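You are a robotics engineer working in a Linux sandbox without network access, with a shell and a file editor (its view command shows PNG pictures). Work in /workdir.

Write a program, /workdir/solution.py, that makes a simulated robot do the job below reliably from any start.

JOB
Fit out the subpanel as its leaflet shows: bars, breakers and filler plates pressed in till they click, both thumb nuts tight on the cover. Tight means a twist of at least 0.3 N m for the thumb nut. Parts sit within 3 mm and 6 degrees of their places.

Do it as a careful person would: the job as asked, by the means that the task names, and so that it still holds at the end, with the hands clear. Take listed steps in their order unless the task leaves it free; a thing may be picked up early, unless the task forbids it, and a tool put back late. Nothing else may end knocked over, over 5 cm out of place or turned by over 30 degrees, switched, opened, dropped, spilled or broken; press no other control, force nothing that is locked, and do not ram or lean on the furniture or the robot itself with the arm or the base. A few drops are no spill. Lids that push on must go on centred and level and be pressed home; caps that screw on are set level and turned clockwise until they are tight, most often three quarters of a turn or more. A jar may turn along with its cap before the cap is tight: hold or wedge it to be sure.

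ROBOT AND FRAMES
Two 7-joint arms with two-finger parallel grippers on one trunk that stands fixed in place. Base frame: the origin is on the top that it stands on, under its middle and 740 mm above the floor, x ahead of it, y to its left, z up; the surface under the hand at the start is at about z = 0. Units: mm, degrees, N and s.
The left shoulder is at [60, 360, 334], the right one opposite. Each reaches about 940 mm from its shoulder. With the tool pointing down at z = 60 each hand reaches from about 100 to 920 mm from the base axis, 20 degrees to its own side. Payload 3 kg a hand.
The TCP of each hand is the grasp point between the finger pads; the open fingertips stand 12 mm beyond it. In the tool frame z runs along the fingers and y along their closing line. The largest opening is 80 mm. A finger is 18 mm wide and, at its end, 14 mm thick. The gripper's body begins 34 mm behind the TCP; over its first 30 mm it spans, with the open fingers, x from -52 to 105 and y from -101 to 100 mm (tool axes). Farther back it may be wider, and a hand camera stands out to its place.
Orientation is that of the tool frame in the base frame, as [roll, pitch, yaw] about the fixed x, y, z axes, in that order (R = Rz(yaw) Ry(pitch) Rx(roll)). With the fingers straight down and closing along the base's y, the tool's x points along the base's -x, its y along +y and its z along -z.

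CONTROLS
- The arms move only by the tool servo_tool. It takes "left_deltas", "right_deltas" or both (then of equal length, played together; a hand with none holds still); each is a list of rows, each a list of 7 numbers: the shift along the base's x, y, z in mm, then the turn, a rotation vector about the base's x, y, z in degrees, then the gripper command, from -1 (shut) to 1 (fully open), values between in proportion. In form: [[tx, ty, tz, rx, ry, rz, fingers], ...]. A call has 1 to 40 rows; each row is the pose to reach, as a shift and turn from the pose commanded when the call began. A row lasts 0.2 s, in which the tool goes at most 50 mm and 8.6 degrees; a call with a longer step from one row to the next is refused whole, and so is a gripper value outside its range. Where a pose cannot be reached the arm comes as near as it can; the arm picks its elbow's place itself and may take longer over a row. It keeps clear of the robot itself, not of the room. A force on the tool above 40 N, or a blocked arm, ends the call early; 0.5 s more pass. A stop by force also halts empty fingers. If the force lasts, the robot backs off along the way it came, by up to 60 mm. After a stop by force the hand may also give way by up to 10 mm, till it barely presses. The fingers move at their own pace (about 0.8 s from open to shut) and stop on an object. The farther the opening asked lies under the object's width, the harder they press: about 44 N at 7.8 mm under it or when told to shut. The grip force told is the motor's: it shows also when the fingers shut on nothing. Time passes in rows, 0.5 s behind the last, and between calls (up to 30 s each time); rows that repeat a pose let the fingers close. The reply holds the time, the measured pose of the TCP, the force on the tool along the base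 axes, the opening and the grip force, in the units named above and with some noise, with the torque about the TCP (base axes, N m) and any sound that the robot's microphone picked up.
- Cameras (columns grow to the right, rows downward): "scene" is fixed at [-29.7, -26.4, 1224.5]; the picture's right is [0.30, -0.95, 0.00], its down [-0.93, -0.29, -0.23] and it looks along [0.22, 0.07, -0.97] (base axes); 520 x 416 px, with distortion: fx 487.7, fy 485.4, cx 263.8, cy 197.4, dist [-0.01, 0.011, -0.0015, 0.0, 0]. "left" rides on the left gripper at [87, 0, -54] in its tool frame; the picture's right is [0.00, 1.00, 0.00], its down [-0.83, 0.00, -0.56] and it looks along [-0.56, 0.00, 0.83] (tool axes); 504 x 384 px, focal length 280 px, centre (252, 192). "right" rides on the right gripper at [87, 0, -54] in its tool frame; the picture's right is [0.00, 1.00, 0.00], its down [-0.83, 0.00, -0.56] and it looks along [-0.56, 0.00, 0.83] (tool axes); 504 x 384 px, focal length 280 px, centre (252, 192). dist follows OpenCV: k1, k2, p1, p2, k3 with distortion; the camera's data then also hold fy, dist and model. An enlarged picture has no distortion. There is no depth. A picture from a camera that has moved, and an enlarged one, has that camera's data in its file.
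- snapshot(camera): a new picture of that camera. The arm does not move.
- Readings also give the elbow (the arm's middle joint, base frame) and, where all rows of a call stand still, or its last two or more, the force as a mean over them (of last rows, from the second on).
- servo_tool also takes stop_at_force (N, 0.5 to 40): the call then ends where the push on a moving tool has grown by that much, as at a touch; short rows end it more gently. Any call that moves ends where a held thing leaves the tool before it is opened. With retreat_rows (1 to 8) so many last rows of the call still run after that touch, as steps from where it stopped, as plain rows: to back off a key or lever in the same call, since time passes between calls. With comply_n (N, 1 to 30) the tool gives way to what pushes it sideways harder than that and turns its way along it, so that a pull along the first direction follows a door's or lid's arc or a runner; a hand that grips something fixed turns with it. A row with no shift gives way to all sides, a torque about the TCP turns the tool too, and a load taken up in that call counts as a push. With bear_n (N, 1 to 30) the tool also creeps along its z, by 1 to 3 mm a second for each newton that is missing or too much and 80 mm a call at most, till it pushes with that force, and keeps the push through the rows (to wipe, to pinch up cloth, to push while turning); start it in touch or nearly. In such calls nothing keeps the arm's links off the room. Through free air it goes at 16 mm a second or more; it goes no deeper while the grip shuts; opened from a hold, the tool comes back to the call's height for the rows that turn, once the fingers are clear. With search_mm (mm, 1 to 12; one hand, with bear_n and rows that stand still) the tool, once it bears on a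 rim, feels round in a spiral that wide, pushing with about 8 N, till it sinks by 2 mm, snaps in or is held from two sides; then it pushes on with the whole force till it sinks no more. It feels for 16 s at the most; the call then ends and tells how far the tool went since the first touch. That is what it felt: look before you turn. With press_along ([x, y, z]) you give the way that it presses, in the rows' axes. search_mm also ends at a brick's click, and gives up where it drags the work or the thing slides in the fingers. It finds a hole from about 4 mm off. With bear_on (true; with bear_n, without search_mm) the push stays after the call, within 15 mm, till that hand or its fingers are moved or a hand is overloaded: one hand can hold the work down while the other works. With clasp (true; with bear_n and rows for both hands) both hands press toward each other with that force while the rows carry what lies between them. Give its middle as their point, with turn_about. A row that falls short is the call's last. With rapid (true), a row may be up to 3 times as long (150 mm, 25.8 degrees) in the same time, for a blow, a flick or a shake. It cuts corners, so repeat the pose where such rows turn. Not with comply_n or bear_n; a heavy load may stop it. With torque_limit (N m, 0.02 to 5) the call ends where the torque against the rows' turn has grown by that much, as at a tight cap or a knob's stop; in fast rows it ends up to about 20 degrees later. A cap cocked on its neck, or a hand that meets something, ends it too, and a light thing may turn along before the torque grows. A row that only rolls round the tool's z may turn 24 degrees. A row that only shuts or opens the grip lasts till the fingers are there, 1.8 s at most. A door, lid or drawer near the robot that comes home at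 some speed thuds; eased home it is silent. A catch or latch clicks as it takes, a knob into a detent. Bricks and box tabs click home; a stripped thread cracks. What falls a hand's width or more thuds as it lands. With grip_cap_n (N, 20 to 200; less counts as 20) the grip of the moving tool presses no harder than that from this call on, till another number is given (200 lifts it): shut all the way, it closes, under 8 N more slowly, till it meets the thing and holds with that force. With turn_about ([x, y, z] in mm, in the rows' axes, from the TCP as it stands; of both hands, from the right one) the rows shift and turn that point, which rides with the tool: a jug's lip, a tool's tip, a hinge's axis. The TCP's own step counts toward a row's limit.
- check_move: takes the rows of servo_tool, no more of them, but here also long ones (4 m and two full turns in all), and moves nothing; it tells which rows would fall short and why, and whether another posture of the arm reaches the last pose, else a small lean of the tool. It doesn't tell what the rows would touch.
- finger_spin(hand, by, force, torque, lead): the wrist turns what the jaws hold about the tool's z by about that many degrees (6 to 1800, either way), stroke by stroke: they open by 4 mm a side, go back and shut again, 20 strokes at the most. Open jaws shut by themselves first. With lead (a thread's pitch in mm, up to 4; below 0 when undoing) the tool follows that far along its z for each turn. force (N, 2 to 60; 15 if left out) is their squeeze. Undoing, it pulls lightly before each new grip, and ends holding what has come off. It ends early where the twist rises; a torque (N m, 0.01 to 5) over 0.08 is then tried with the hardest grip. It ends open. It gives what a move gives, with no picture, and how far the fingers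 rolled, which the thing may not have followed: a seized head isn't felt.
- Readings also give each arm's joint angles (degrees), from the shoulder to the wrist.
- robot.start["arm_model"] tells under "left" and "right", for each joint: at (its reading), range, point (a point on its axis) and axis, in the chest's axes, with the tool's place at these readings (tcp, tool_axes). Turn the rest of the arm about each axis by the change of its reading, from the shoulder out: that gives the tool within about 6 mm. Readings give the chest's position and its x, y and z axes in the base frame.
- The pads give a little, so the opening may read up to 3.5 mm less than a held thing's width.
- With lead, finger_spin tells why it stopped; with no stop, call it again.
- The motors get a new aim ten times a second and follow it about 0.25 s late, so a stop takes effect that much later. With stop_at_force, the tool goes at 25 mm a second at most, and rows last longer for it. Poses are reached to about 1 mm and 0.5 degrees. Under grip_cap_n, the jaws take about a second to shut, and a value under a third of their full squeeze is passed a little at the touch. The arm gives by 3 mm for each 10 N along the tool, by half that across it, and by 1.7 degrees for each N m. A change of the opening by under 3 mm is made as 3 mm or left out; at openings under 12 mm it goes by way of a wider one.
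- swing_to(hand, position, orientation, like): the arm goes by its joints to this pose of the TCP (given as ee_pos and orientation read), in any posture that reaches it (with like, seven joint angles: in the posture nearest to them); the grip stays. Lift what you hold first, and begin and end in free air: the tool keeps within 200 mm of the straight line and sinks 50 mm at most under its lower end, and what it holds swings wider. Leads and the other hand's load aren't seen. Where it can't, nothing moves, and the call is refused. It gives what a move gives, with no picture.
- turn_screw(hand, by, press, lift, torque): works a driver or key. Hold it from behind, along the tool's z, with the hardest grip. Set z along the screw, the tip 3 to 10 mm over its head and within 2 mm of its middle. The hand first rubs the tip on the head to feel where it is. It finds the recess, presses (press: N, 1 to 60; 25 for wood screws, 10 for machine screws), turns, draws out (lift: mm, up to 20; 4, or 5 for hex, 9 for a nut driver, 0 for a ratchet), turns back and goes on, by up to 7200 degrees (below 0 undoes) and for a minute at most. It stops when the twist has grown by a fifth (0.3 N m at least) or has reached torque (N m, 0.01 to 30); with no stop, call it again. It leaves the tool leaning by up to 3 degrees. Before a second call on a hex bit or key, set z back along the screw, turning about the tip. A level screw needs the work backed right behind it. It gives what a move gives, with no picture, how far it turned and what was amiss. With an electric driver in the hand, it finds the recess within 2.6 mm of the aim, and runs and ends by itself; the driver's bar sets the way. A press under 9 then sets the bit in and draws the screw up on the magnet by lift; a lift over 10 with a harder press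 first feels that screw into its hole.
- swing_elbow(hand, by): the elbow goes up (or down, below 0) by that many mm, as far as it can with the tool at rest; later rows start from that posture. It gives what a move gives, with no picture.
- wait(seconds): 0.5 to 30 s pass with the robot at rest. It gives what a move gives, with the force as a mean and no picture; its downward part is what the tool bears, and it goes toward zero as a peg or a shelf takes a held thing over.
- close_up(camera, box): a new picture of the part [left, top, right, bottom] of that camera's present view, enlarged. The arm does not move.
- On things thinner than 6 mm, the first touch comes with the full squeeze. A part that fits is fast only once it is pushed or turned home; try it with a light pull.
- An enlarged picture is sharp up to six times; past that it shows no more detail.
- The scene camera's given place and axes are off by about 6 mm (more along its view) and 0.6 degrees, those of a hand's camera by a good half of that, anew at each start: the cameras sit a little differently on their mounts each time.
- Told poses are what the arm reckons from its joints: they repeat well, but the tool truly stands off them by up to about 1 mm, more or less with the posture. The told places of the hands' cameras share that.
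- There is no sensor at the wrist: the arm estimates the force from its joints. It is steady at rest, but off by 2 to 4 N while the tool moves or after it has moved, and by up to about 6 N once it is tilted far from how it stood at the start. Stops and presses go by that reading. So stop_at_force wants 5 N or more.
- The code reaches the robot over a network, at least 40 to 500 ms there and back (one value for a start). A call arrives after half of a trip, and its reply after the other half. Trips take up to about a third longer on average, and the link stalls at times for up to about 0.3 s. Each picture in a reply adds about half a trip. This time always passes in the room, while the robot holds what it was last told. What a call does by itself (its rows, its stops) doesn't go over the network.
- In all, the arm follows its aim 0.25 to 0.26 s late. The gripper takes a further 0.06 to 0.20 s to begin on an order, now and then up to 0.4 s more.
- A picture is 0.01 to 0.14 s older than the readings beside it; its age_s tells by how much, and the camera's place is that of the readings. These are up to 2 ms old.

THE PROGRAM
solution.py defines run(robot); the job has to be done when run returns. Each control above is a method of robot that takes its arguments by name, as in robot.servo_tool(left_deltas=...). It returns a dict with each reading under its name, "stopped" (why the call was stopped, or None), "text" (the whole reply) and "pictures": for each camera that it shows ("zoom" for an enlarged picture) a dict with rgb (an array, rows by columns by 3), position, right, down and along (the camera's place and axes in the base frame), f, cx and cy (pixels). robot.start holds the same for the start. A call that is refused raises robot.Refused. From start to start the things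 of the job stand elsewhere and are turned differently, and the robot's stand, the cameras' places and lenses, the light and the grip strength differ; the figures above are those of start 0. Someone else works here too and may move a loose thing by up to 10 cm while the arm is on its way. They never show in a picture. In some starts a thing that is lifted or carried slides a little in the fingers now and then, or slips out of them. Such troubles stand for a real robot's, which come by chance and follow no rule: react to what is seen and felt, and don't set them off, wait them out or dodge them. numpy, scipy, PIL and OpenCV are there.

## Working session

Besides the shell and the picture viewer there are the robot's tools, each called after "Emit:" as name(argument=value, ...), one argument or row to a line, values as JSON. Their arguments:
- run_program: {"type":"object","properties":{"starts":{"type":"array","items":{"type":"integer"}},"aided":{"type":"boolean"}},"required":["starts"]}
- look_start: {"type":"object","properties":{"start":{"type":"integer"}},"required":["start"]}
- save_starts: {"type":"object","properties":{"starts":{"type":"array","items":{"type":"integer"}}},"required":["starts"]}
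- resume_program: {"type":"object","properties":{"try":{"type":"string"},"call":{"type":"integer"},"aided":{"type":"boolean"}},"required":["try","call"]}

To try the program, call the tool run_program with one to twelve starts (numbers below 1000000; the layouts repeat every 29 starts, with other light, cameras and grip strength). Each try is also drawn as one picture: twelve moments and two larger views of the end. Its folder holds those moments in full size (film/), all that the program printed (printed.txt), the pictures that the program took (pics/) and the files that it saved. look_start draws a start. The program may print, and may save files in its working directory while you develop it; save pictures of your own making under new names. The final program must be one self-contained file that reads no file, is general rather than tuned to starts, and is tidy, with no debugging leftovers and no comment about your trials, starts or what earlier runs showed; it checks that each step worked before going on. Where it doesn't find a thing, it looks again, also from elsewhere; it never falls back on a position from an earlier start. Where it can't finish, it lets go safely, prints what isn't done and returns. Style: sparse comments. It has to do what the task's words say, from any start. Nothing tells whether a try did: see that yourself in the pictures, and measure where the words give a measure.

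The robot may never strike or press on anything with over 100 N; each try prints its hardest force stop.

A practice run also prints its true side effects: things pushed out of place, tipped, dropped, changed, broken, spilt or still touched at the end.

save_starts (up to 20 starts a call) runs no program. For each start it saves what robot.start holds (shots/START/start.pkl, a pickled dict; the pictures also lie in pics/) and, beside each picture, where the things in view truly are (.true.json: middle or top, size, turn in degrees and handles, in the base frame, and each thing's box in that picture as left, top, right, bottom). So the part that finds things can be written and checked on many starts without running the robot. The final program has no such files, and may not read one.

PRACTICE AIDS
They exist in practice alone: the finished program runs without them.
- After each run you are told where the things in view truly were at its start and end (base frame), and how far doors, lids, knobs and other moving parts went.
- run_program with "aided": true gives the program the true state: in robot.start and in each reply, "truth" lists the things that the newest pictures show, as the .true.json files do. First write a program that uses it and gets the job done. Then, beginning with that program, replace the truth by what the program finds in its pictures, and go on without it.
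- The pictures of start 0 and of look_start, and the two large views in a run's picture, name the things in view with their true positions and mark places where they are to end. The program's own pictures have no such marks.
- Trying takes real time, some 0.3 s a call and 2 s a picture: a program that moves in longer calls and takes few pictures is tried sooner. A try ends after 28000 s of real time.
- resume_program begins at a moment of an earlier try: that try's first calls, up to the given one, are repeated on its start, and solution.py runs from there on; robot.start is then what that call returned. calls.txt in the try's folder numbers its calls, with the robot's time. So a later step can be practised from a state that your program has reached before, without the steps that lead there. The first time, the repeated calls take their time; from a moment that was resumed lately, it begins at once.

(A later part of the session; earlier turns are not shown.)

```bash
cd /workdir && cat src/h_room.py src/j_hands.py
```

```text
# ---------------------------------------------------------------- taking stock

LOOKOUTS = [(520, 330), (220, 330), (220, 60), (520, 60), (540, -200), (220, -200), (220, -450), (540, -450)]
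FAR_LOOKOUTS = [(380, -560), (380, -320), (100, -150), (380, -70), (680, -300), (400, 200), (100, 150), (600, 520), (280, 600)]
TILTING = (50, 50, 1, 1, 1, 50)


class Room:
    """What is known of the bench and the things on it, and the looking that keeps it so."""

    def __init__(self, robot, names):
        self.things, readings = [BENCH, *STANDS], dict(robot.start)
        self.arms = self.left, self.right = [Arm(robot, hand, readings, self.things) for hand in HANDS]
        self.left.other, self.right.other = self.right, self.left
        self.wanted, self.panel = collections.Counter(names), None
        self.doubts = []

    def others(self, *but):
        return [thing for thing in self.things if thing not in but]

    def named(self, *names):
        return [thing for thing in self.things if thing.name in names]

    def missing(self):
        return self.wanted - collections.Counter(thing.name for thing in self.things + [arm.load for arm in self.arms if arm.load])

    def forget(self, part):
        self.things.remove(part)
        self.doubts.append(part)

    def face(self, point, distance, **ways):
        """Looks at the point with the nearer arm, or else with the other; None if neither can."""
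        for arm in self.arms if point[1] > 60 else self.arms[::-1]:
            with contextlib.suppress(Setback):
                arm.face(np.array(point, float), distance, **ways)
                return arm

    def best_fit(self, name, poses, views, slack=RESTING):
        """The best fit of a large thing to the views, with how well they bear it out as its trust."""
        found = []
        for pose in poses:
            thing = Thing(name, pose)
            thing.pose, share = fit(thing, views, self.things, slack, (20, 14, 10, 6, 4, 3))
            thing.trust = share * max(agreement(view, thing, self.things)[0] for view in views)
            found.append(thing)
        return max(found, key=TRUST)

    def find_large(self, name, views, spot, spread, slack=RESTING, **options):
        rough = [Thing(name, search(view, name, spot, self.things, spread, **options)[0][1]) for view in views]
        poses = [search(view, name, thing.middle, self.things, 60, **options)[0][1] for view, thing in zip(views, rough)]
        return self.best_fit(name, poses, views, slack)

    def find_panel(self):
        views = []
        for x, near, far in ((340, -40, 300), (480, 60, 200), (220, 100, 140), (400, -300, 500)):
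            for arm, y in ((self.left, far), (self.right, near)):
                arm.face((x, y, 0), 520, yaws=(0, -30, 30), leans=(10,))
                views.append(arm.look())
                arm.eye.learn_bench([view for view in views if view.eye is arm.eye], self.things, 0.8)
            self.panel = self.find_large("panel", views[-2:], (x, (near + far) / 2), 330, yaws=range(0, 360, 12))
            if self.panel.trust > 0.15:
                self.things.append(self.panel)
                return
        raise Setback("the subpanel was not found")

    def find_leaflet(self, views):
        x, y, _ = self.panel.middle
        poses = [shift(x + back, y + side) @ turn(Z, -90) @ turn(X, 62) for back in range(190, 330, 40) for side in range(-80, 201, 40)]
        self.things[:] = self.others(*self.named("leaflet"))
        self.things.append(self.best_fit("leaflet", poses, views))

    def calibrate(self, arm):
        views = []
        for yaw, lean, distance, along in ((90, 6, 440, 80), (90, 34, 190, -30), (0, 34, 430, -80), (0, 6, 200, 0),
                                           (-90, 6, 440, -80), (-90, 34, 190, 30), (-180, 15, 400, 80), (-180, 20, 200, 0)):
            yaw = yaw if arm is self.left else -yaw
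            with contextlib.suppress(Setback):
                arm.face(apply(self.panel.pose, (along, 0, 40)), distance, yaws=(yaw, yaw - 20, yaw + 20), leans=(lean,))
                views += [arm.look(apply(self.panel.pose, (x, 0, 30)), 200) for x in (-70, 70)]
        if len(views) < 8:
            raise Setback(f"the {arm.hand} camera cannot see the subpanel from enough sides")
        arm.eye.learn_bench(views, self.things)
        rough, fits = self.panel.pose, []
        for y in (0, -10, 10, -20, 20):
            fits += [calibrate(self.panel.at(rough @ shift(x, y)), views) for x in (0, -PITCH, PITCH)]
            share, self.panel.pose, arm.eye.error = max(fits, key=operator.itemgetter(0))
            if share > 0.7:
                break
        if share < 0.5:
            raise Setback(f"the {arm.hand} camera does not recognise the subpanel")

    def find_cover(self):
        for spot in (*[part.middle for part in self.doubts], (350, 500), (350, 350), (300, 680), (400, 150), (400, -100), (400, -350)):
            arm = self.face((*spot[:2], 0), 500)
            if not arm:
                continue
            view = arm.look()
            floors = (14, 45, 75) if np.linalg.norm(spot[:2] - self.panel.middle[:2]) < 200 else (14,)
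            cover = max((self.find_large("cover", [view], spot, 330, TILTING, floor=floor) for floor in floors), key=TRUST)
            if cover.trust > 0.15:
                sides = ((-90, -60, -120, -30, -150), (90, 60, 120, 30, 150))
                views = [view] + [arm.look(cover.middle, 400) for yaws in sides if (arm := self.face(cover.middle, 380, yaws=yaws, leans=(25,)))]
                cover.pose, share = fit(cover, views, self.things, FREE, (20, 14, 10, 6, 4, 2, 1))
                if share > 0.35:
                    self.things.append(cover)
                    if not self.named("rest"):
                        self.things.append(self.find_large("rest", views, cover.middle, 150))
                    return

    def take_stock(self, spot, height=450.0):
        """Checks the known parts round a spot, and enlarges each patch there that may be another one."""
        arm = self.face((*spot[:2], 0), height)
        if not arm:
            return
        wide, names = arm.look(), [name for name in KEY_PAINTS if self.wanted[name]]

        def steep(point):
            return np.linalg.norm((point - wide.pose[:3, 3])[:2]) < 0.75 * wide.pose[2, 3]

        for part in self.named(*names):
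            match, _, sight = agreement(wide, part, self.others(part))
            if steep(part.middle) and sight > 0.8 and match < 0.6:
                self.things.remove(part)
                self.things += filter(None, [locate(arm.look(part.middle), [part.name], part.middle, self.things, hint=part)])
        for paint in dict.fromkeys(KEY_PAINTS[name] for name in names):
            for patch in spots(wide, paint, self.things)[:8]:
                if steep(patch) and all(thing.distance(patch) > 4 for thing in self.things):
                    alike = [name for name in names if KEY_PAINTS[name] == paint]
                    self.things += filter(None, [locate(arm.look(patch), alike, patch, self.things)])
        for name in names:
            for spare in sorted(self.named(name), key=TRUST, reverse=True)[self.wanted[name]:]:
                self.things.remove(spare)

    def get_bearings(self):
        self.find_panel()
        views = [arm.look() for side in (-30, 90)
                 if (arm := self.face(self.panel.middle + (330, side, 60), 470, yaws=(0, -30, 30), leans=(25, 12)))]
        self.find_leaflet(views)
        for arm in self.arms[::-1]:
            self.calibrate(arm)
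        self.find_leaflet(views)
        self.find_cover()
        for spot in LOOKOUTS:
            self.take_stock(spot)
        self.search_on(FAR_LOOKOUTS)

    def search_on(self, lookouts, height=380.0):
        for spot in lookouts:
            if self.missing().keys() - {"cover"}:
                self.take_stock(spot, height)

    def find_tumbled(self, part):
        """Looks for a missing part on top of other things or against them, first widely and then closely."""
        if not self.missing()[part.name]:
            return
        for distance, size in ((340, 400), (250, 190)):
            spot = np.r_[part.middle[:2], min(part.middle[2], 60)]
            views = [arm.look(spot, size) for yaw in (0, 120, 240)
                     if (arm := self.face(spot, distance, yaws=(yaw, yaw - 30, yaw + 30), leans=(22,)))]
            if not views:
                return
            part = tumbled(views, part.name, self.things)
        if part.trust > 0.25:
            self.things.append(part)

    def account(self, name):
        """Looks again wherever something went amiss, and all over if no part of this name is known."""
        if self.missing()["cover"] and (self.doubts or name == "cover"):
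            self.find_cover()
        doubts, self.doubts = self.doubts, []
        for part in doubts:
            self.take_stock(part.middle, 340)
            if part.name in KEY_PAINTS and self.missing()[part.name]:
                self.search_on(part.middle + 110 * np.array([X, Y, -X, -Y]))
                self.find_tumbled(part)
        if not self.named(name):
            self.search_on(np.array(LOOKOUTS + FAR_LOOKOUTS) + CHANCE.uniform(-60, 60, 2))
            self.find_tumbled(Thing(name, self.panel.pose @ shift(CHANCE.uniform(-100, 100))))
        if not self.named(name):
            raise Setback(f"no {name} was found")


# ---------------------------------------------------------------- handling parts

class Handler(Room):
    """Picks parts up, passes them from hand to hand, slides them and sets them down."""

    def hover(self, arm, tool):
        joints, cost = approaches(arm, tool[None])
        if np.isinf(cost[0]):
            raise Setback(f"the {arm.hand} arm cannot reach there")
        pose = above(standoff(tool), HOVER)
        if max(apart(arm.pose, pose)) > 12 or arm.move(pose, 10, hold=1):
            arm.travel(pose, joints[0])

    @contextlib.contextmanager
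    def working(self, arm, tool):
        """Brings the hand above a tool pose, and back up afterwards; a pose that fails is liked less from then on."""
        try:
            self.hover(arm, tool)
            with arm.dip():
                yield
        except Setback:
            arm.failed.append(tool)
            raise

    def confirm(self, arm, part):
        """Looks at a loose part again and notes its pose; forgets the part if it is gone."""
        view, before = arm.look(part.middle, 2 * part.shape.radius + 50), part.pose
        if part.kind == "cover":
            pose, share = fit(part, [view], self.others(part), reaches=(6, 4, 2.5, 1.5, 1))
            found = share > 0.4 and part.at(pose)
        else:
            found = locate(view, [part.name], part.middle, self.others(part), 30, part)
            if not found and agreement(view, part, self.others(part))[2] < 0.75:
                return
        if not found:
            self.forget(part)
            raise Setback(f"the {part.name} is not where it was")
        part.pose, part.trust = nearest_twin(found, before), found.trust
        if max(apart(before, part.pose)) > 8:
            raise Setback(f"the {part.name} lies differently")

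    def check_load(self, arm):
        if arm.load and arm.width < 4:
            part, arm.load = arm.held, None
            self.doubts.append(part)
            raise Setback(f"the {part.name} slipped out of the fingers")

    def gauge(self, arm):
        """Measures how the load sits in the fingers; tells whether it could."""
        self.check_load(arm)
        view = arm.look(arm.held.middle, 1.6 * arm.load.shape.radius + 30)
        tool = view.fingers.pose

        def trial(sink, pitch, x, slack=(20, 0.5, 20, 0.3, 20, 0.1)):
            part = arm.load.at(above(tool, -sink) @ shift(x) @ turn(Y, pitch) @ arm.load.pose)
            part.pose, part.trust = fit(part, [view], self.things, slack, (4, 3, 2, 1.2, 0.8), tool)
            return part

        def outline(part):
            return cv2.contourArea(cv2.convexHull(view.project(apply(part.pose, part.shape.corners)).astype(np.float32)))

        def merit(part):
            step = between(inverse(arm.load.pose), inverse(part.pose) @ tool)
            doubt = np.sqrt(np.linalg.norm(step / (1, 1, 1, 2, 2, 2))) / 25 + max(0, 1 - outline(part) / outline(arm.held)) / 3
            return part.trust + agreement(view, part, self.things)[0] / 2 - doubt

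        best = trial(0, 0, 0, (1, 0.5, 0.3, 0.3, 0.1, 0.1))
        if best.trust < 0.75:
            slides = (*itertools.product((0, 7), (0, -10, 10, -20, 20), (0,)), (0, 0, -5), (0, 0, 5), (-7, 0, 0))
            best = max([best] + [trial(*slide) for slide in slides], key=merit)
        if best.trust > 0.55:
            arm.load.pose = inverse(tool) @ best.pose
        arm.grasp = Grasp(inverse(arm.load.pose), arm.grasp.width, sure=best.trust > 0.55)
        return arm.grasp.sure

    def seize(self, arm, part, grasp):
        """Shuts the jaws and makes the part the arm's load, if it is then felt between them."""
        opening = arm.opening
        arm.grip(0)
        if grasp.width - 6 < arm.width < grasp.width + 4:
            arm.load, arm.grasp, arm.tries = part.at(inverse(grasp.pose)), grasp, 0
        else:
            arm.grip(opening)
        return bool(arm.load)

    def release(self, arm, spare=14):
        part, arm.load = arm.held, None
        arm.grip(arm.width + spare)
        return part

    def pick(self, hold, part):
        arm, grasp = hold.arm, hold.grasp
        with self.working(arm, hold.pose @ grasp.pose):
            arm.grip(80)
            self.confirm(arm, part)
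            tool = squared(part) @ grasp.pose
            arm.grip(grasp.opening(16))
            stopped = arm.feel(above(standoff(tool), 60)) or arm.feel(standoff(tool), 4, hold=1)
            if not stopped and max(apart(arm.pose, tool)) > 0.5:
                arm.feel(tool, 2)
            self.things.remove(part)
            if stopped or not self.seize(arm, part, grasp.square or grasp):
                self.doubts.append(part)
                raise Setback(f"the {part.name} was missed")
            if grasp.width > arm.grasp.width + 8:
                self.doubts.append(self.release(arm))
        if arm.load:
            self.gauge(arm)

    def drag(self, part, press, path):
        arm = press.arm
        with self.working(arm, press.pose @ press.grasp.pose):
            arm.grip(80)
            self.confirm(arm, part)
            tool = squared(part) @ press.grasp.pose
            arm.grip(press.grasp.width)
            if arm.feel(above(tool, 8)) or not arm.feel(above(tool, -6), 1.5, 7):
                self.doubts.append(part)
                raise Setback(f"the {part.name} was missed")
            arm.feel(above(arm.pose, -3), 1, 20)
            for pose in path:
                if arm.move(above(pose @ press.grasp.pose, arm.pose[2, 3] - tool[2, 3]), 6):
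                    break
            part.pose = above(arm.pose, tool[2, 3] - arm.pose[2, 3]) @ inverse(tool) @ part.pose
        arm.grip(80)
        self.confirm(arm, part)

    def free_spots(self, part):
        """Places on the bench in front of both arms, those with the most room for the part first."""
        grid = np.array(list(itertools.product(range(240, 581, 20), range(-340, 401, 20), [12.0])))
        grid = grid[np.min([np.linalg.norm(grid[:, :2] - arm.chain.points[0, :2], axis=1) for arm in self.arms], 0) > 300]
        grid = grid[np.abs(grid[:, 1] - self.panel.middle[1]) > 220]
        room = np.min([thing.distance(grid) for thing in self.others(BENCH)], 0)
        merit = np.minimum(room, max(110, part.shape.radius)) - np.linalg.norm(grid[:, :2] - (420, -120), axis=1) / 12
        found = []
        for spot in grid[np.argsort(-merit)][:400]:
            if all(np.linalg.norm(spot - other) > 70 for other in found):
                found.append(spot)
        return found

    def hand_over(self, giver, grasp):
        taker = giver.other
        for offer, wait in itertools.islice(meetings(giver, grasp, (380, self.panel.middle[1] - 300)), 4):
            with contextlib.suppress(Setback):
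                giver.travel(*offer)
                taker.travel(*wait, alone=False)
                break
            self.check_load(giver)
        else:
            raise Setback("the hands cannot meet")
        self.gauge(giver)
        taker.grip(80)
        part = giver.held
        view = taker.look(part.middle, 2 * part.shape.radius + 20)
        around = [Thing("hand", giver.pose, gripper(round(giver.width))), *self.things]
        pose, share = fit(part, [view], around, (3, 3, 0.1, 0.05, 0.05, 0.3), (5, 4, 2.5, 1.5, 1), part.pose @ grasp.pose)
        tool = (pose if share > 0.4 else part.pose) @ grasp.pose
        if elbow_room(giver.grasp, grasp) < 2:
            raise Setback(f"the {part.name} has slid in the fingers")
        taker.grip(grasp.opening(20))
        stopped = taker.feel(tool @ shift(z=-40)) or taker.feel(tool, 3)
        if stopped or not self.seize(taker, part, grasp):
            taker.move(tool @ shift(z=-70), 10)
            raise Setback(f"the {part.name} was not passed over")
        self.release(giver)
        giver.move(giver.pose @ shift(z=-70), 12)
        self.gauge(taker)

    def set_down(self, arm, pose):
        with self.working(arm, pose @ inverse(arm.load.pose)):
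            self.gauge(arm)
            arm.feel(above(pose @ inverse(arm.load.pose), 16), hold=1)
            sure = self.gauge(arm)
            arm.feel(above(pose @ inverse(arm.load.pose), -1.5), 1.5, 7)
            if sure and arm.held.pose[2, 3] > pose[2, 3] + 11:
                raise Setback("something lies where the part was to go")
            arm.ease()
            part = self.release(arm).at(pose)
            self.things.append(part)
            arm.move(standoff(arm.pose), 5)
        arm.grip(80)
        self.confirm(arm, part)
```

Emit:
run_program(
  starts=[89,90,92,93,94,96,97,100,105,106,98,99],
  aided=true,
)

```text
start 89: the program ran to its end; ended at 2118 s after 965 calls; force stops 1, the hardest at 40 N; side effects: none; picture: runs/028_start89/film.png
truly, at the start (base frame, mm): subpanel cover middle [251.0, 452.0, 26.0], turned 104.0 degrees; white neutral bar middle [441.0, 200.0, 7.0], turned 84.0 degrees; green ground bar middle [505.0, -6.0, 7.0], turned 53.0 degrees; white main breaker middle [220.0, -207.0, 25.0], turned -163.0 degrees; red breaker middle [154.0, 72.0, 12.0], turned 97.0 degrees; blue breaker middle [544.0, -185.0, 12.0], turned -152.0 degrees; blue breaker middle [241.0, -349.0, 12.0], turned 37.0 degrees; yellow breaker middle [427.0, -111.0, 12.0], turned -150.0 degrees; red breaker middle [469.0, -310.0, 12.0], turned -169.0 degrees; blue breaker middle [410.0, -198.0, 12.0], turned 153.0 degrees; filler plate middle [317.0, -147.0, 11.0], turned 62.0 degrees; filler plate middle [409.0, -391.0, 11.0], turned 109.0 degrees; thumb nut middle [496.0, 202.0, 9.0], turned 154.0 degrees; thumb nut middle [464.0, 92.0, 9.0], turned -122.0 degrees; subpanel leaflet middle [671.0, 108.0, 133.0],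 turned -90.0 degrees; manifold leaflet middle [886.0, 130.0, 133.0], turned 90.0 degrees
truly, at the end (base frame, mm): subpanel cover middle [325.0, 99.0, 75.0], turned -90.0 degrees; white neutral bar middle [273.0, 166.0, 42.0], turned -90.0 degrees; white main breaker middle [353.0, 202.0, 51.0], turned -90.0 degrees; red breaker middle [353.0, 62.0, 51.0], turned -90.0 degrees; blue breaker middle [353.0, 113.0, 51.0], turned -90.0 degrees; blue breaker middle [353.0, 138.0, 51.0], turned -90.0 degrees; yellow breaker middle [353.0, 87.0, 51.0], turned -90.0 degrees; red breaker middle [353.0, 164.0, 51.0], turned -90.0 degrees; blue breaker middle [353.0, 37.0, 51.0], turned -90.0 degrees; filler plate middle [352.0, -15.0, 69.0], turned 90.0 degrees; filler plate middle [352.0, 10.0, 69.0], turned -90.0 degrees; thumb nut middle [305.0, 251.0, 74.0], turned 83.0 degrees; thumb nut middle [305.0, -51.0, 74.0], turned -118.0 degrees
The subpanel is fitted out.

start 90: the program ran to its end; ended at 2405 s after 1160 calls; force stops 1, the hardest at 44 N; side effects: none; picture: runs/028_start90/film.png
truly, at the start (base frame, mm): subpanel cover middle [304.0, 543.0, 31.0], turned 170.0 degrees; white neutral bar middle [452.0, 200.0, 7.0], turned 94.0 degrees; green ground bar middle [502.0, -4.0, 7.0], turned 108.0 degrees; white main breaker middle [642.0, 25.0, 25.0], turned 12.0 degrees; red breaker middle [244.0, -226.0, 12.0], turned 11.0 degrees; blue breaker middle [364.0, -98.0, 12.0], turned -118.0 degrees; blue breaker middle [134.0, 24.0, 12.0], turned -141.0 degrees; yellow breaker middle [365.0, -3.0, 12.0], turned 126.0 degrees; red breaker middle [346.0, -213.0, 12.0], turned 116.0 degrees; blue breaker middle [263.0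, -355.0, 12.0], turned -134.0 degrees; filler plate middle [131.0, 215.0, 11.0], turned 36.0 degrees; filler plate middle [573.0, -223.0, 11.0], turned -27.0 degrees; thumb nut middle [472.0, 372.0, 9.0], turned -177.0 degrees; thumb nut middle [441.0, 305.0, 9.0], turned 35.0 degrees; subpanel leaflet middle [618.0, 307.0, 133.0], turned -89.0 degrees; cover rest middle [334.0, 505.0, 9.0], turned -87.0 degrees
truly, at the end (base frame, mm): subpanel cover middle [325.0, 201.0, 75.0], turned -90.0 degrees; white neutral bar middle [273.0, 266.0, 42.0], turned -90.0 degrees; white main breaker middle [353.0, 301.0, 52.0], turned -91.0 degrees; red breaker middle [353.0, 162.0, 51.0], turned -90.0 degrees; blue breaker middle [353.0, 238.0, 51.0], turned -90.0 degrees; blue breaker middle [353.0, 213.0, 51.0], turned -90.0 degrees; yellow breaker middle [353.0, 187.0, 51.0], turned -90.0 degrees; red breaker middle [353.0, 263.0, 51.0], turned -90.0 degrees; blue breaker middle [353.0, 136.0, 51.0], turned -90.0 degrees; filler plate middle [354.0, 86.0, 69.0], turned 90.0 degrees; filler plate middle [354.0, 112.0, 69.0], turned 90.0 degrees; thumb nut middle [305.0, 49.0, 74.0], turned 128.0 degrees; thumb nut middle [305.0, 351.0, 74.0], turned -153.0 degrees
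The subpanel is fitted out.

start 92: the program ran to its end; ended at 2360 s after 1141 calls; force stops 0; side effects: none; picture: runs/028_start92/film.png
truly, at the start (base frame, mm): subpanel cover middle [393.0, 627.0, 24.0], turned -105.0 degrees; white neutral bar middle [441.0, 271.0, 8.0], turned -73.0 degrees; green ground bar middle [501.0, 35.0, 7.0], turned -174.0 degrees; white main breaker middle [605.0, -58.0, 25.0], turned -44.0 degrees; red breaker middle [178.0, -209.0, 12.0], turned -82.0 degrees; blue breaker middle [358.0, -128.0, 12.0], turned -83.0 degrees; blue breaker middle [319.0, 8.0, 35.0], turned 102.0 degrees; yellow breaker middle [461.0, -263.0, 12.0], turned -173.0 degrees; red breaker middle [268.0, -324.0, 12.0], turned 53.0 degrees; blue breaker middle [468.0, -94.0, 12.0], turned 83.0 degrees; filler plate middle [160.0, 10.0, 11.0], turned -170.0 degrees; filler plate middle [152.0, -66.0, 11.0], turned 63.0 degrees; thumb nut middle [471.0, 148.0, 9.0], turned 161.0 degrees; thumb nut middle [503.0, 309.0, 9.0], turned 59.0 degrees; subpanel leaflet middle [659.0, 289.0, 133.0], turned -90.0 degrees; cover rest middle [389.0, 525.0, 9.0], turned -104.0 degrees
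truly, at the end (base frame, mm): subpanel cover middle [325.0, 199.0, 75.0], turned -90.0 degrees; white neutral bar middle [273.0, 266.0, 42.0], turned -90.0 degrees; green ground bar middle [273.0, 134.0, 42.0], turned -90.0 degrees; white main breaker middle [353.0, 302.0, 51.0], turned -90.0 degrees; red breaker middle [353.0, 162.0, 51.0], turned -90.0 degrees; blue breaker middle [353.0, 238.0, 51.0], turned -90.0 degrees; blue breaker middle [353.0, 213.0, 51.0], turned -90.0 degrees; yellow breaker middle [353.0, 187.0, 51.0], turned -91.0 degrees; red breaker middle [353.0, 263.0, 51.0], turned -90.0 degrees; blue breaker middle [353.0, 136.0, 51.0], turned -90.0 degrees; filler plate middle [353.0, 85.0, 69.0], turned -90.0 degrees; filler plate middle [353.0, 110.0, 69.0], turned 91.0 degrees; thumb nut middle [305.0, 49.0, 74.0], turned 173.0 degrees; thumb nut middle [305.0, 351.0, 74.0], turned 127.0 degrees
The subpanel is fitted out.

start 93: the program ran to its end; ended at 2308 s after 1081 calls; force stops 6, the hardest at 48 N; side effects: none; picture: runs/028_start93/film.png
truly, at the start (base frame, mm): subpanel cover middle [393.0, 634.0, 30.0], turned 179.0 degrees; white neutral bar middle [474.0, 271.0, 7.0], turned 137.0 degrees; green ground bar middle [490.0, 134.0, 7.0], turned -177.0 degrees; red breaker middle [423.0, -51.0, 12.0], turned -106.0 degrees; blue breaker middle [564.0, -47.0, 12.0], turned 47.0 degrees; blue breaker middle [625.0, -175.0, 12.0], turned 179.0 degrees; yellow breaker middle [478.0, -159.0, 12.0], turned -79.0 degrees; red breaker middle [236.0, -285.0, 12.0], turned -15.0 degrees; blue breaker middle [489.0, -255.0, 12.0], turned 109.0 degrees; filler plate middle [249.0, -180.0, 11.0],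 turned 15.0 degrees; thumb nut middle [504.0, 357.0, 9.0], turned -28.0 degrees; subpanel leaflet middle [664.0, 240.0, 133.0], turned -90.0 degrees; cover rest middle [399.0, 541.0, 9.0], turned -96.0 degrees; manifold leaflet middle [886.0, 230.0, 133.0], turned 90.0 degrees
truly, at the end (base frame, mm): subpanel cover middle [326.0, 201.0, 75.0], turned -90.0 degrees; white neutral bar middle [273.0, 266.0, 42.0], turned -90.0 degrees; green ground bar middle [273.0, 134.0, 42.0], turned 90.0 degrees; white main breaker middle [353.0, 302.0, 52.0], turned -90.0 degrees; red breaker middle [353.0, 162.0, 51.0], turned -90.0 degrees; blue breaker middle [353.0, 137.0, 51.0], turned -90.0 degrees; blue breaker middle [353.0, 238.0, 51.0], turned -90.0 degrees; yellow breaker middle [353.0, 187.0, 51.0], turned -90.0 degrees; red breaker middle [353.0, 263.0, 51.0], turned -90.0 degrees; blue breaker middle [353.0, 213.0, 51.0], turned -90.0 degrees; filler plate middle [354.0, 87.0, 69.0], turned 90.0 degrees; filler plate middle [354.0, 112.0, 69.0], turned -90.0 degrees; thumb nut middle [305.0, 49.0, 74.0], turned 138.0 degrees; thumb nut middle [305.0, 351.0, 74.0], turned -155.0 degrees; cover rest middle [399.0, 541.0, 9.0], turned -96.0 degrees
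Not done: a thumb nut was not felt to get tight.

start 94: the program ran to its end; ended at 5365 s after 2921 calls; force stops 0; side effects: none; picture: runs/028_start94/film.png
truly, at the start (base frame, mm): subpanel cover middle [261.0, 619.0, 30.0], turned -170.0 degrees; white neutral bar middle [506.0, 265.0, 7.0], turned -119.0 degrees; green ground bar middle [558.0, -111.0, 7.0], turned -40.0 degrees; white main breaker middle [486.0, 103.0, 25.0], turned 103.0 degrees; red breaker middle [139.0, 203.0, 12.0], turned 65.0 degrees; blue breaker middle [396.0, -133.0, 12.0], turned -157.0 degrees; blue breaker middle [246.0, -238.0, 12.0], turned -174.0 degrees; yellow breaker middle [355.0, -331.0, 12.0], turned 119.0 degrees; red breaker middle [558.0, -215.0, 12.0], turned -46.0 degrees; blue breaker middle [224.0, -117.0, 12.0], turned -131.0 degrees; filler plate middle [327.0, -37.0, 11.0], turned 166.0 degrees; filler plate middle [454.0, -14.0, 11.0], turned -6.0 degrees; thumb nut middle [438.0, 220.0, 9.0], turned -47.0 degrees; thumb nut middle [344.0, 408.0, 9.0], turned -169.0 degrees; cover rest middle [282.0, 529.0, 9.0], turned -92.0 degrees; subpanel leaflet middle [666.0, 263.0, 133.0], turned -88.0 degrees
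truly, at the end (base frame, mm): subpanel cover middle [261.0, 619.0, 30.0], turned -170.0 degrees; white neutral bar middle [273.0, 266.0, 42.0], turned 89.0 degrees; green ground bar middle [273.0, 134.0, 42.0], turned 90.0 degrees; white main breaker middle [703.0, -22.0, 32.0], turned 52.0 degrees; red breaker middle [139.0, 203.0, 12.0], turned 65.0 degrees; blue breaker middle [396.0, -133.0, 12.0], turned -157.0 degrees; blue breaker middle [246.0, -238.0, 12.0], turned -174.0 degrees; yellow breaker middle [355.0, -331.0, 12.0], turned 119.0 degrees; red breaker middle [561.0, -235.0, 12.0], turned -63.0 degrees; blue breaker middle [224.0, -117.0, 12.0], turned -131.0 degrees; filler plate middle [327.0, -37.0, 11.0], turned 166.0 degrees; filler plate middle [454.0, -14.0, 11.0], turned -6.0 degrees; thumb nut middle [438.0, 220.0, 9.0], turned -47.0 degrees; thumb nut middle [344.0, 408.0, 9.0], turned -169.0 degrees
Not done: no main breaker was found, so these are not fitted: main breaker, red breaker, blue breaker, blue breaker, yellow breaker, red breaker, blue breaker, cover, thumb nut, thumb nut, filler plate, filler plate.

start 96: the program ran to its end; ended at 1289 s after 542 calls; force stops 0; side effects: none; picture: runs/028_start96/film.png
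truly, at the start (base frame, mm): subpanel cover middle [343.0, 542.0, 31.0], turned -4.0 degrees; white neutral bar middle [502.0, 156.0, 7.0], turned 96.0 degrees; green ground bar middle [193.0, 253.0, 7.0], turned -103.0 degrees; white main breaker middle [101.0, -112.0, 25.0], turned -94.0 degrees; red breaker middle [561.0, -102.0, 12.0], turned -105.0 degrees; blue breaker middle [113.0, 84.0, 12.0], turned -12.0 degrees; blue breaker middle [365.0, -331.0, 12.0], turned 99.0 degrees; yellow breaker middle [497.0, 42.0, 12.0], turned -72.0 degrees; red breaker middle [473.0, -270.0, 12.0], turned -58.0 degrees; blue breaker middle [213.0, -238.0, 12.0], turned 127.0 degrees; filler plate middle [391.0, -47.0, 11.0], turned 81.0 degrees; filler plate middle [351.0, -128.0, 11.0], turned 53.0 degrees; thumb nut middle [495.0, 261.0, 9.0], turned -148.0 degrees; thumb nut middle [441.0, 269.0, 9.0], turned 67.0 degrees; subpanel leaflet middle [673.0, 193.0, 133.0], turned -90.0 degrees; manifold leaflet middle [886.0, 230.0, 133.0], turned 90.0 degrees
truly, at the end (base frame, mm): subpanel cover middle [343.0, 542.0, 31.0], turned -4.0 degrees; white neutral bar middle [273.0, 266.0, 42.0], turned 90.0 degrees; green ground bar middle [159.0, 348.0, 7.0], turned -98.0 degrees; white main breaker middle [101.0, -112.0, 25.0], turned -94.0 degrees; red breaker middle [561.0, -102.0, 12.0], turned -105.0 degrees; blue breaker middle [582.0, -342.0, 12.0], turned -71.0 degrees; blue breaker middle [365.0, -331.0, 12.0], turned 99.0 degrees; yellow breaker middle [497.0, 42.0, 12.0], turned -72.0 degrees; red breaker middle [473.0, -270.0, 12.0], turned -58.0 degrees; blue breaker middle [213.0, -238.0, 12.0], turned 127.0 degrees; filler plate middle [391.0,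 -47.0, 11.0], turned 81.0 degrees; filler plate middle [351.0, -128.0, 11.0], turned 53.0 degrees; thumb nut middle [480.0, -60.0, 9.0], turned -153.0 degrees; thumb nut middle [241.0, -80.0, 9.0], turned 51.0 degrees
Not done: the thumb nut slipped out of the fingers, so these are not fitted: green bar, main breaker, red breaker, blue breaker, blue breaker, yellow breaker, red breaker, blue breaker, cover, thumb nut, thumb nut, filler plate, filler plate.

start 97: the program ran to its end; ended at 2946 s after 1184 calls; force stops 7, the hardest at 50 N; side effects: none; picture: runs/028_start97/film.png
truly, at the start (base frame, mm): subpanel cover middle [294.0, 409.0, 25.0], turned 106.0 degrees; white neutral bar middle [495.0, 93.0, 7.0], turned 86.0 degrees; green ground bar middle [302.0, -322.0, 7.0], turned -116.0 degrees; red breaker middle [204.0, -345.0, 12.0], turned -73.0 degrees; blue breaker middle [162.0, -489.0, 12.0], turned -86.0 degrees; blue breaker middle [506.0, -205.0, 12.0], turned -89.0 degrees; yellow breaker middle [396.0, -374.0, 12.0], turned -154.0 degrees; red breaker middle [459.0, -491.0, 12.0], turned 129.0 degrees; blue breaker middle [616.0, -239.0, 12.0], turned 102.0 degrees; filler plate middle [180.0, -91.0, 11.0], turned -80.0 degrees; filler plate middle [396.0, -267.0, 11.0], turned -139.0 degrees; thumb nut middle [458.0, -53.0, 9.0], turned 178.0 degrees; subpanel leaflet middle [653.0, 77.0, 133.0], turned -84.0 degrees
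truly, at the end (base frame, mm): subpanel cover middle [325.0, 1.0, 75.0], turned -90.0 degrees; white main breaker middle [353.0, 102.0, 51.0], turned -90.0 degrees; red breaker middle [353.0, -38.0, 51.0], turned -90.0 degrees; blue breaker middle [353.0, 13.0, 51.0], turned -90.0 degrees; blue breaker middle [353.0, 38.0, 51.0], turned -90.0 degrees; yellow breaker middle [353.0, -13.0, 51.0], turned -90.0 degrees; red breaker middle [353.0, 63.0, 51.0], turned -90.0 degrees; blue breaker middle [353.0, -63.0, 51.0], turned -90.0 degrees; filler plate middle [353.0, -113.0, 69.0], turned 90.0 degrees; filler plate middle [353.0, -88.0, 69.0], turned 90.0 degrees; thumb nut middle [305.0, 151.0, 74.0], turned -53.0 degrees; thumb nut middle [305.0, -151.0, 74.0], turned -158.0 degrees
The subpanel is fitted out.

start 100: the program ran to its end; ended at 2334 s after 1096 calls; force stops 1, the hardest at 48 N; side effects: none; picture: runs/028_start100/film.png
truly, at the start (base frame, mm): subpanel cover middle [331.0, 298.0, 29.0], turned -14.0 degrees; white neutral bar middle [500.0, -41.0, 7.0], turned 15.0 degrees; green ground bar middle [240.0, -279.0, 7.0], turned -66.0 degrees; white main breaker middle [527.0, -438.0, 25.0], turned -52.0 degrees; red breaker middle [508.0, -146.0, 12.0], turned 27.0 degrees; blue breaker middle [173.0, -469.0, 12.0], turned -128.0 degrees; blue breaker middle [400.0, -458.0, 12.0], turned -118.0 degrees; yellow breaker middle [359.0, -220.0, 12.0], turned -46.0 degrees; red breaker middle [355.0, -329.0, 12.0], turned -36.0 degrees; blue breaker middle [584.0, -269.0, 12.0], turned -112.0 degrees; filler plate middle [131.0, -50.0, 11.0], turned -135.0 degrees; thumb nut middle [476.0, 48.0, 9.0], turned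 -98.0 degrees; thumb nut middle [453.0, 138.0, 9.0], turned -16.0 degrees; subpanel leaflet middle [670.0, 31.0, 133.0], turned -90.0 degrees; manifold leaflet middle [886.0, 30.0, 133.0], turned 90.0 degrees; cover rest middle [407.0, 312.0, 9.0], turned -95.0 degrees
truly, at the end (base frame, mm): subpanel cover middle [324.0, 0.0, 75.0], turned -90.0 degrees; white main breaker middle [353.0, 102.0, 51.0], turned -89.0 degrees; red breaker middle [353.0, -38.0, 51.0], turned -90.0 degrees; blue breaker middle [353.0, -64.0, 51.0], turned -90.0 degrees; blue breaker middle [353.0, 13.0, 51.0], turned -90.0 degrees; yellow breaker middle [353.0, -13.0, 51.0], turned -90.0 degrees; red breaker middle [353.0, 63.0, 51.0], turned -90.0 degrees; blue breaker middle [353.0, 38.0, 51.0], turned -90.0 degrees; filler plate middle [352.0, -89.0, 69.0], turned -90.0 degrees; filler plate middle [352.0, -114.0, 69.0], turned -90.0 degrees; thumb nut middle [305.0, 151.0, 74.0], turned 172.0 degrees; thumb nut middle [305.0, -151.0, 74.0], turned -108.0 degrees
The subpanel is fitted out.

start 105: the program ran to its end; ended at 3040 s after 1450 calls; force stops 1, the hardest at 62 N; side effects: none; picture: runs/028_start105/film.png
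truly, at the start (base frame, mm): subpanel cover middle [327.0, 497.0, 25.0], turned -69.0 degrees; white neutral bar middle [477.0, 186.0, 7.0], turned 179.0 degrees; white main breaker middle [313.0, -173.0, 25.0], turned 62.0 degrees; red breaker middle [398.0, -418.0, 12.0], turned 76.0 degrees; blue breaker middle [416.0, -292.0, 12.0], turned 47.0 degrees; blue breaker middle [443.0, -147.0, 12.0], turned 164.0 degrees; yellow breaker middle [492.0, 27.0, 12.0], turned -93.0 degrees; blue breaker middle [558.0, -183.0, 12.0], turned 16.0 degrees; filler plate middle [499.0, -55.0, 11.0], turned 94.0 degrees; thumb nut middle [409.0, 305.0, 9.0], turned -83.0 degrees; thumb nut middle [481.0, 125.0, 9.0], turned -105.0 degrees; subpanel leaflet middle [663.0, 130.0, 133.0], turned -90.0 degrees; cover rest middle [313.0, 429.0, 9.0], turned -83.0 degrees
truly, at the end (base frame, mm): subpanel cover middle [326.0, 100.0, 75.0], turned -90.0 degrees; white main breaker middle [353.0, 202.0, 51.0], turned -90.0 degrees; red breaker middle [353.0, 164.0, 51.0], turned -90.0 degrees; blue breaker middle [353.0, 138.0, 51.0], turned -90.0 degrees; blue breaker middle [353.0, 37.0, 51.0], turned -90.0 degrees; yellow breaker middle [353.0, 87.0, 51.0], turned -90.0 degrees; red breaker middle [353.0, 62.0, 51.0], turned -89.0 degrees; blue breaker middle [353.0, 113.0, 51.0], turned -90.0 degrees; filler plate middle [502.0, -296.0, 10.0], turned 60.0 degrees; thumb nut middle [305.0, -51.0, 74.0], turned 124.0 degrees; thumb nut middle [305.0, 251.0, 74.0], turned 155.0 degrees
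Not done: the filler plate slipped out of the fingers, so these are not fitted: filler plate, filler plate.

start 106: the program ran to its end; ended at 2431 s after 1135 calls; force stops 3, the hardest at 51 N; side effects: none; picture: runs/028_start106/film.png
truly, at the start (base frame, mm): subpanel cover middle [396.0, 526.0, 26.0], turned -87.0 degrees; white neutral bar middle [485.0, 241.0, 7.0], turned 83.0 degrees; green ground bar middle [425.0, 3.0, 7.0], turned -103.0 degrees; white main breaker middle [216.0, -202.0, 25.0], turned 120.0 degrees; red breaker middle [459.0, -265.0, 12.0], turned 152.0 degrees; blue breaker middle [512.0, -144.0, 12.0], turned -172.0 degrees; blue breaker middle [275.0, -392.0, 12.0], turned -174.0 degrees; yellow breaker middle [340.0, -279.0, 12.0], turned -98.0 degrees; red breaker middle [443.0, -136.0, 12.0], turned 10.0 degrees; blue breaker middle [227.0, -96.0, 35.0], turned -69.0 degrees; thumb nut middle [417.0, 128.0, 9.0], turned 85.0 degrees; thumb nut middle [416.0, 290.0, 9.0], turned -63.0 degrees; subpanel leaflet middle [614.0, 140.0, 133.0], turned -90.0 degrees; manifold leaflet middle [836.0, 130.0, 133.0], turned 90.0 degrees
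truly, at the end (base frame, mm): subpanel cover middle [274.0, 101.0, 75.0], turned -90.0 degrees; white main breaker middle [303.0, 202.0, 51.0], turned -90.0 degrees; red breaker middle [303.0, 163.0, 51.0], turned -90.0 degrees; blue breaker middle [303.0, 113.0, 51.0], turned -89.0 degrees; blue breaker middle [303.0, 37.0, 51.0], turned -91.0 degrees; yellow breaker middle [303.0, 87.0, 51.0], turned -90.0 degrees; red breaker middle [303.0, 62.0, 51.0], turned -90.0 degrees; blue breaker middle [303.0, 138.0, 51.0], turned -89.0 degrees; filler plate middle [303.0, 12.0, 69.0], turned -91.0 degrees; filler plate middle [303.0, -14.0, 69.0], turned -90.0 degrees; thumb nut middle [255.0, -51.0, 74.0], turned 22.0 degrees; thumb nut middle [255.0, 251.0, 74.0], turned 26.0 degrees
The subpanel is fitted out.

start 98: the program ran to its end; ended at 2264 s after 1024 calls; force stops 3, the hardest at 44 N; side effects: none; picture: runs/028_start98/film.png
truly, at the start (base frame, mm): subpanel cover middle [288.0, 548.0, 29.0], turned -178.0 degrees; white neutral bar middle [420.0, 396.0, 7.0], turned -19.0 degrees; green ground bar middle [509.0, 118.0, 7.0], turned 133.0 degrees; white main breaker middle [339.0, -34.0, 35.0], turned -83.0 degrees; red breaker middle [545.0, -144.0, 12.0], turned -116.0 degrees; blue breaker middle [432.0, -217.0, 12.0], turned -144.0 degrees; blue breaker middle [553.0, -46.0, 12.0], turned -43.0 degrees; red breaker middle [219.0, 61.0, 35.0], turned -3.0 degrees; blue breaker middle [298.0, -214.0, 12.0], turned 135.0 degrees; filler plate middle [352.0, -131.0, 11.0], turned -89.0 degrees; thumb nut middle [504.0, 198.0, 9.0], turned -100.0 degrees; thumb nut middle [484.0, 259.0, 9.0], turned 169.0 degrees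; subpanel leaflet middle [669.0, 249.0, 133.0], turned -90.0 degrees; cover rest middle [377.0, 541.0, 9.0], turned -83.0 degrees
truly, at the end (base frame, mm): subpanel cover middle [326.0, 199.0, 75.0], turned -90.0 degrees; white main breaker middle [353.0, 302.0, 51.0], turned -90.0 degrees; red breaker middle [353.0, 162.0, 51.0], turned -90.0 degrees; blue breaker middle [353.0, 213.0, 51.0], turned -90.0 degrees; blue breaker middle [353.0, 136.0, 51.0], turned -90.0 degrees; yellow breaker middle [353.0, 187.0, 51.0], turned -90.0 degrees; red breaker middle [353.0, 263.0, 51.0], turned -90.0 degrees; blue breaker middle [353.0, 238.0, 51.0], turned -90.0 degrees; filler plate middle [354.0, 110.0, 69.0], turned -90.0 degrees; filler plate middle [354.0, 85.0, 69.0], turned 90.0 degrees; thumb nut middle [305.0, 49.0, 74.0], turned -104.0 degrees; thumb nut middle [305.0, 351.0, 74.0], turned -85.0 degrees; cover rest middle [377.0, 541.0, 9.0], turned -83.0 degrees
The subpanel is fitted out.

start 99: the program ran to its end; ended at 2187 s after 989 calls; force stops 0; side effects: none; picture: runs/028_start99/film.png
truly, at the start (base frame, mm): subpanel cover middle [292.0, 605.0, 30.0], turned 177.0 degrees; white neutral bar middle [490.0, 245.0, 12.0], turned -90.0 degrees; green ground bar middle [494.0, 133.0, 7.0], turned 121.0 degrees; white main breaker middle [182.0, 260.0, 25.0], turned -171.0 degrees; red breaker middle [167.0, -250.0, 12.0], turned -51.0 degrees; blue breaker middle [383.0, -135.0, 12.0], turned 94.0 degrees; blue breaker middle [443.0, -264.0, 12.0], turned -155.0 degrees; yellow breaker middle [557.0, -172.0, 12.0], turned 49.0 degrees; red breaker middle [304.0, -319.0, 12.0], turned -22.0 degrees; blue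 breaker middle [270.0, -165.0, 35.0], turned -93.0 degrees; filler plate middle [63.0, -87.0, 11.0], turned -152.0 degrees; filler plate middle [484.0, -47.0, 11.0], turned 104.0 degrees; thumb nut middle [514.0, 327.0, 9.0], turned 105.0 degrees; thumb nut middle [442.0, 250.0, 9.0], turned 110.0 degrees; subpanel leaflet middle [654.0, 256.0, 133.0], turned -90.0 degrees; cover rest middle [318.0, 508.0, 9.0], turned -104.0 degrees
truly, at the end (base frame, mm): subpanel cover middle [326.0, 200.0, 75.0], turned -90.0 degrees; green ground bar middle [273.0, 134.0, 42.0], turned 90.0 degrees; white main breaker middle [353.0, 302.0, 51.0], turned -90.0 degrees; red breaker middle [353.0, 162.0, 51.0], turned -90.0 degrees; blue breaker middle [353.0, 213.0, 51.0], turned -90.0 degrees; blue breaker middle [353.0, 136.0, 51.0], turned -90.0 degrees; yellow breaker middle [353.0, 187.0, 51.0], turned -91.0 degrees; red breaker middle [353.0, 263.0, 51.0], turned -90.0 degrees; blue breaker middle [353.0, 238.0, 51.0], turned -90.0 degrees; filler plate middle [354.0, 86.0, 69.0], turned -90.0 degrees; filler plate middle [354.0, 111.0, 69.0], turned 90.0 degrees; thumb nut middle [305.0, 49.0, 74.0], turned 35.0 degrees; thumb nut middle [305.0, 351.0, 74.0], turned -13.0 degrees
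The subpanel is fitted out.
```

```bash
cd /workdir; cat sm.py at.sh; grep -h "screw_on" runs/028_start99/log.txt | tail -14 | cut -c1-330
```

```text
#!/usr/bin/env python3
"""sm.py RUNGLOB : compact summary of a run's logs"""
import sys,glob,re,os
for d in sorted(glob.glob('/workdir/runs/'+sys.argv[1]),key=lambda d:(d.split('_')[0],int(d.split('start')[-1]))):
    if not os.path.exists(d+'/log.txt'): continue
    L=open(d+'/log.txt').read().split('\n'); out=[]; t=0; hard=0
    for l in L:
        m=re.match(r'# \d+ [lr] \S+ ([\d.]+) ',l)
        if m: t=float(m[1])
        m=re.search(r'hardest at (\d+)',l)
        if m and int(m[1])>hard:
            hard=int(m[1])
            if hard>38: out.append(f'[{hard}N@{l.split()[1]}]')
        if l.startswith('>> put_in'):
            m=re.match(r'>> put_in (.*) call (\d+)',l); out.append('| '+''.join(w[0] for w in m[1].split()).upper()+m[2])
        elif l.startswith('>> '):
            k={'pick':'p','hand_over':'h','set_down':'d','seat':'s','drag':'G','take_stock':'.'}.get(l.split()[1],'?')
            if out and re.fullmatch(r'[phdsG.?]+',out[-1]): out[-1]+=k
            else: out.append(k)
        elif l.startswith('SETBACK'): out.append('<'+re.sub(r'the (\w+ )?(bar|breaker|nut|plate|cover) ','',l[8:])[:44]+'>')
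        elif l.startswith(('CRASH','AUDIT BAD','AUDIT MISSED')): out.append('\n    '+l[:400]+'\n   ')
        elif l.startswith('END'): out.append(l)
    p=open(d+'/printed.txt').read().strip().split('\n') if os.path.exists(d+'/printed.txt') else ['']
    s=' '.join(out); W=int(os.environ.get('W',900))
    print(os.path.basename(d),f't={t:.0f}',s if len(s)<W else s[:W*2//3]+' ... '+s[-W//3:],'::',p[-1][:110])
#!/bin/bash
# at.sh RUN from to : log lines between two call numbers
awk -v a=$2 -v b=$3 '/^#/{n=$2} n>=a-1&&n<=b' /workdir/runs/$1/log.txt | grep -vE "^#.* (travel<|move<grip)${4:+|$4}" | sed -E 's/  */ /g; s/stops so far: [0-9]*(, the hardest at [0-9]* N)?//; s/; the commanded pose is now the measured one//; s/\(the readings are from after the stop\)//; s/\[ /[/g; s/\{.stop_at_force.: ([0-9]*)[.0]*\}/s\1/' | cut -c1-${W:-220}
# 881 l move<screw_on<seat 1952.4 [303.7  50.7  86. ] F [ 8.5 18.1  2.6] w 25.7 T [ 0.15 -0.11 -0.05] [   8.    9.   39.  156.  -21.   18. -162.] {'torque_limit': 0.35}
# 882 l move<grip<screw_on 1954.1 [303.8  50.8  86. ] F [ 0.3  0.3 -0.5] w 35.5 T [ 0.03 -0.06 -0.09] [   8.    9.   39.  156.  -20.   18. -162.] 
# 883 l move<screw_on<seat 1959.4 [303.1  43.1  86.6] F [ 5.5  2.  -0.7] w 36.2 T [-0.18  0.   -0.13] [ 35.   8.  16. 156.  -8.  17.  -2.] 
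# 884 l move<grip<screw_on 1960.7 [307.2  46.1  86.5] F [17.   9.3  0.8] w 25.9 T [-0.04  0.07 -0.09] [ 34.   8.  16. 156.  -8.  17.  -3.] 
# 885 l move<screw_on<seat 1965.8 [302.8  51.9  86. ] F [ 8.2 17.4 -0.5] w 25.9 T [ 0.12 -0.17 -0.02] [   8.    9.   39.  157.  -20.   17. -163.] {'torque_limit': 0.35}
# 886 l move<grip<screw_on 1967.5 [302.8  52.   85.9] F [ 0.1  0.4 -0.6] w 34.8 T [-0.03 -0.11 -0.11] [   8.    9.   39.  157.  -20.   17. -163.] 
# 887 l move<screw_on<seat 1972.7 [303.5  42.8  87.4] F [4.7 1.6 0. ] w 35.5 T [-0.09 -0.06 -0.04] [ 35.   7.  16. 156.  -8.  17.  -2.] 
# 888 l move<grip<screw_on 1974.2 [307.1  46.   87.4] F [17.4  9.9 -1.2] w 25.7 T [ 0.01 -0.23 -0.04] [ 34.   7.  16. 156.  -8.  17.  -2.] 
# 889 l move<screw_on<seat 1978.8 [301.   49.6  87.1] F [0.9 1.2 1. ] w 25.7 T [ 0.12 -0.06 -0.09] [  13.    8.   35.  156.  -18.   18. -122.] {'torque_limit': 0.35} stopped in row 18 (left hand): the torque grew by the amount asked; the commanded pose is now the measured one
# 890 l move<grip<screw_on 1980.0 [301.   49.6  87.1] F [1.3 0.4 0.4] w 35.5 T [-0.07  0.01  0.  ] [  13.    8.   35.  156.  -18.   18. -122.] 
# 891 l move<screw_on<seat 1984.1 [304.8  48.5  86.1] F [ 0.2  0.2 -0.2] w 35.5 T [-0.07 -0.1  -0.03] [ 31.   7.  19. 156.  -8.  17.  -2.] 
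# 892 l move<grip<screw_on 1985.6 [305.3  49.   86.1] F [ 2.8  1.8 -0.1] w 25.9 T [ 0.08 -0.23 -0.03] [ 31.   7.  19. 156.  -8.  17.  -2.] 
# 893 l move<screw_on<seat 1986.8 [305.3  48.9  86.2] F [ 1.3 -1.1  0. ] w 25.7 T [-0.04  0.14 -0.32] [ 30.   7.  20. 157.  -8.  16. -12.] {'torque_limit': 0.35} stopped in row 3 (left hand): the torque grew by the amount asked; the commanded pose is now the measured one
# 894 l move<grip<screw_on 1988.5 [305.3  48.9  86.1] F [ 0.4 -0.6  0.2] w 35.5 T [ 0.06  0.04 -0.07] [ 30.   7.  20. 157.  -8.  16. -11.] 
```

```bash
cd /workdir && for r in runs/028_*; do echo "== $r $(tail -1 $r/log.txt)"; grep -h "^SETBACK" $r/log.txt | cut -c9- | tr '\n' ';' | sed 's/the //g' | cut -c1-1100; echo; done
```

```text
== runs/028_start100 END cpu 392.77 calls 1088
253 green bar has slid in fingers;279 green bar slipped out of fingers;493 blue breaker has slid in fingers;1026 filler plate slipped out of fingers;

== runs/028_start105 END cpu 461.04 calls 1449
231 green bar lies differently;278 green bar did not click;291 green bar did not click;611 yellow breaker slipped out of fingers;647 yellow breaker slipped out of fingers;687 something lies where part was to go;733 yellow breaker slipped out of fingers;896 blue breaker slipped out of fingers;1175 right arm did not get through: stopped (right hand): held thing left tool; commanded pose is now measured one;1175 filler plate slipped out of fingers;1326 filler plate slipped out of fingers;

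== runs/028_start106 END cpu 385.16 calls 1134
167 white bar lies differently;334 main breaker is not where it was;

== runs/028_start89 END cpu 318.53 calls 964
164 white bar lies differently;

== runs/028_start90 END cpu 419.93 calls 1152
166 white bar lies differently;344 red breaker slipped out of fingers;367 red breaker slipped out of fingers;411 right arm did not get through: stopped (right hand): held thing left tool; commanded pose is now measured one;411 red breaker slipped out of fingers;485 blue breaker slipped out of fingers;503 blue breaker slipped out of fingers;1084 swing_to was refused: it found no way there; nothing moved;1101 swing_to was refused: it found no way there; nothing moved;

== runs/028_start92 END cpu 412.21 calls 1141
160 white bar lies differently;242 green bar slipped out of fingers;400 blue breaker is not where it was;416 blue breaker slipped out of fingers;647 left arm did not get through: stopped (left hand): held thing left tool; commanded pose is now measured one;647 red breaker slipped out of fingers;664 red breaker slipped out of fingers;1066 filler plate has slid in fingers;1107 filler plate lies differently;

== runs/028_start93 END cpu 362.89 calls 1081
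494 yellow breaker was missed;539 left arm did not get through: stopped (left hand): held thing left tool; commanded pose is now measured one;539 red breaker slipped out of fingers;583 right arm did not get through: stopped (right hand): held thing left tool; commanded pose is now measured one;583 red breaker slipped out of fingers;678 right arm did not get through: stopped (right hand): held thing left tool; commanded pose is now measured one;678 blue breaker slipped out of fingers;700 blue breaker slipped out of fingers;

== runs/028_start94 END cpu 1447.81 calls 2921
264 left arm did not get through: stopped (left hand): held thing left tool; commanded pose is now measured one;264 main breaker slipped out of fingers;321 main breaker was missed;395 right arm did not get through: stopped (right hand): held thing left tool; commanded pose is now measured one;395 main breaker slipped out of fingers;544 no main breaker was found;659 main breaker is not where it was;798 no main breaker was found;913 main breaker is not where it was;1046 no main breaker was found;1149 no main breaker was found;1261 no main breaker was found;1378 main breaker is not where it was;1511 no main breaker was found;1609 no main breaker was found;1702 no main breaker was found;1812 no main breaker was found;1899 no main breaker was found;2012 no main breaker was found;2113 no main breaker was found;2218 no main breaker was found;2327 no main breaker was found;2424 no main breaker was found;2509 no main breaker was found;2612 no main breaker was found;2723 no main breaker was found;2806 no main breaker was found;2916 no main breaker was found;

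== runs/028_start96 END cpu 306.32 calls 542
210 green bar was missed;443 thumb nut slipped out of fingers;

== runs/028_start97 END cpu 441.01 calls 1184
296 main breaker was missed;308 main breaker was missed;319 main breaker was missed;364 left arm did not get through: stopped (left hand): held thing left tool; commanded pose is now measured one;364 main breaker slipped out of fingers;526 blue breaker slipped out of fingers;1146 filler plate has slid in fingers;

== runs/028_start98 END cpu 332.33 calls 1024
188 white bar lies differently;192 white bar lies differently;235 green bar slipped out of fingers;466 yellow breaker slipped out of fingers;608 blue breaker slipped out of fingers;666 left arm cannot fold so far;846 thumb nut slipped out of fingers;862 thumb nut slipped out of fingers;882 thumb nut lies differently;

== runs/028_start99 END cpu 386.04 calls 981
321 swing_to was refused: it found no way there; nothing moved;
```

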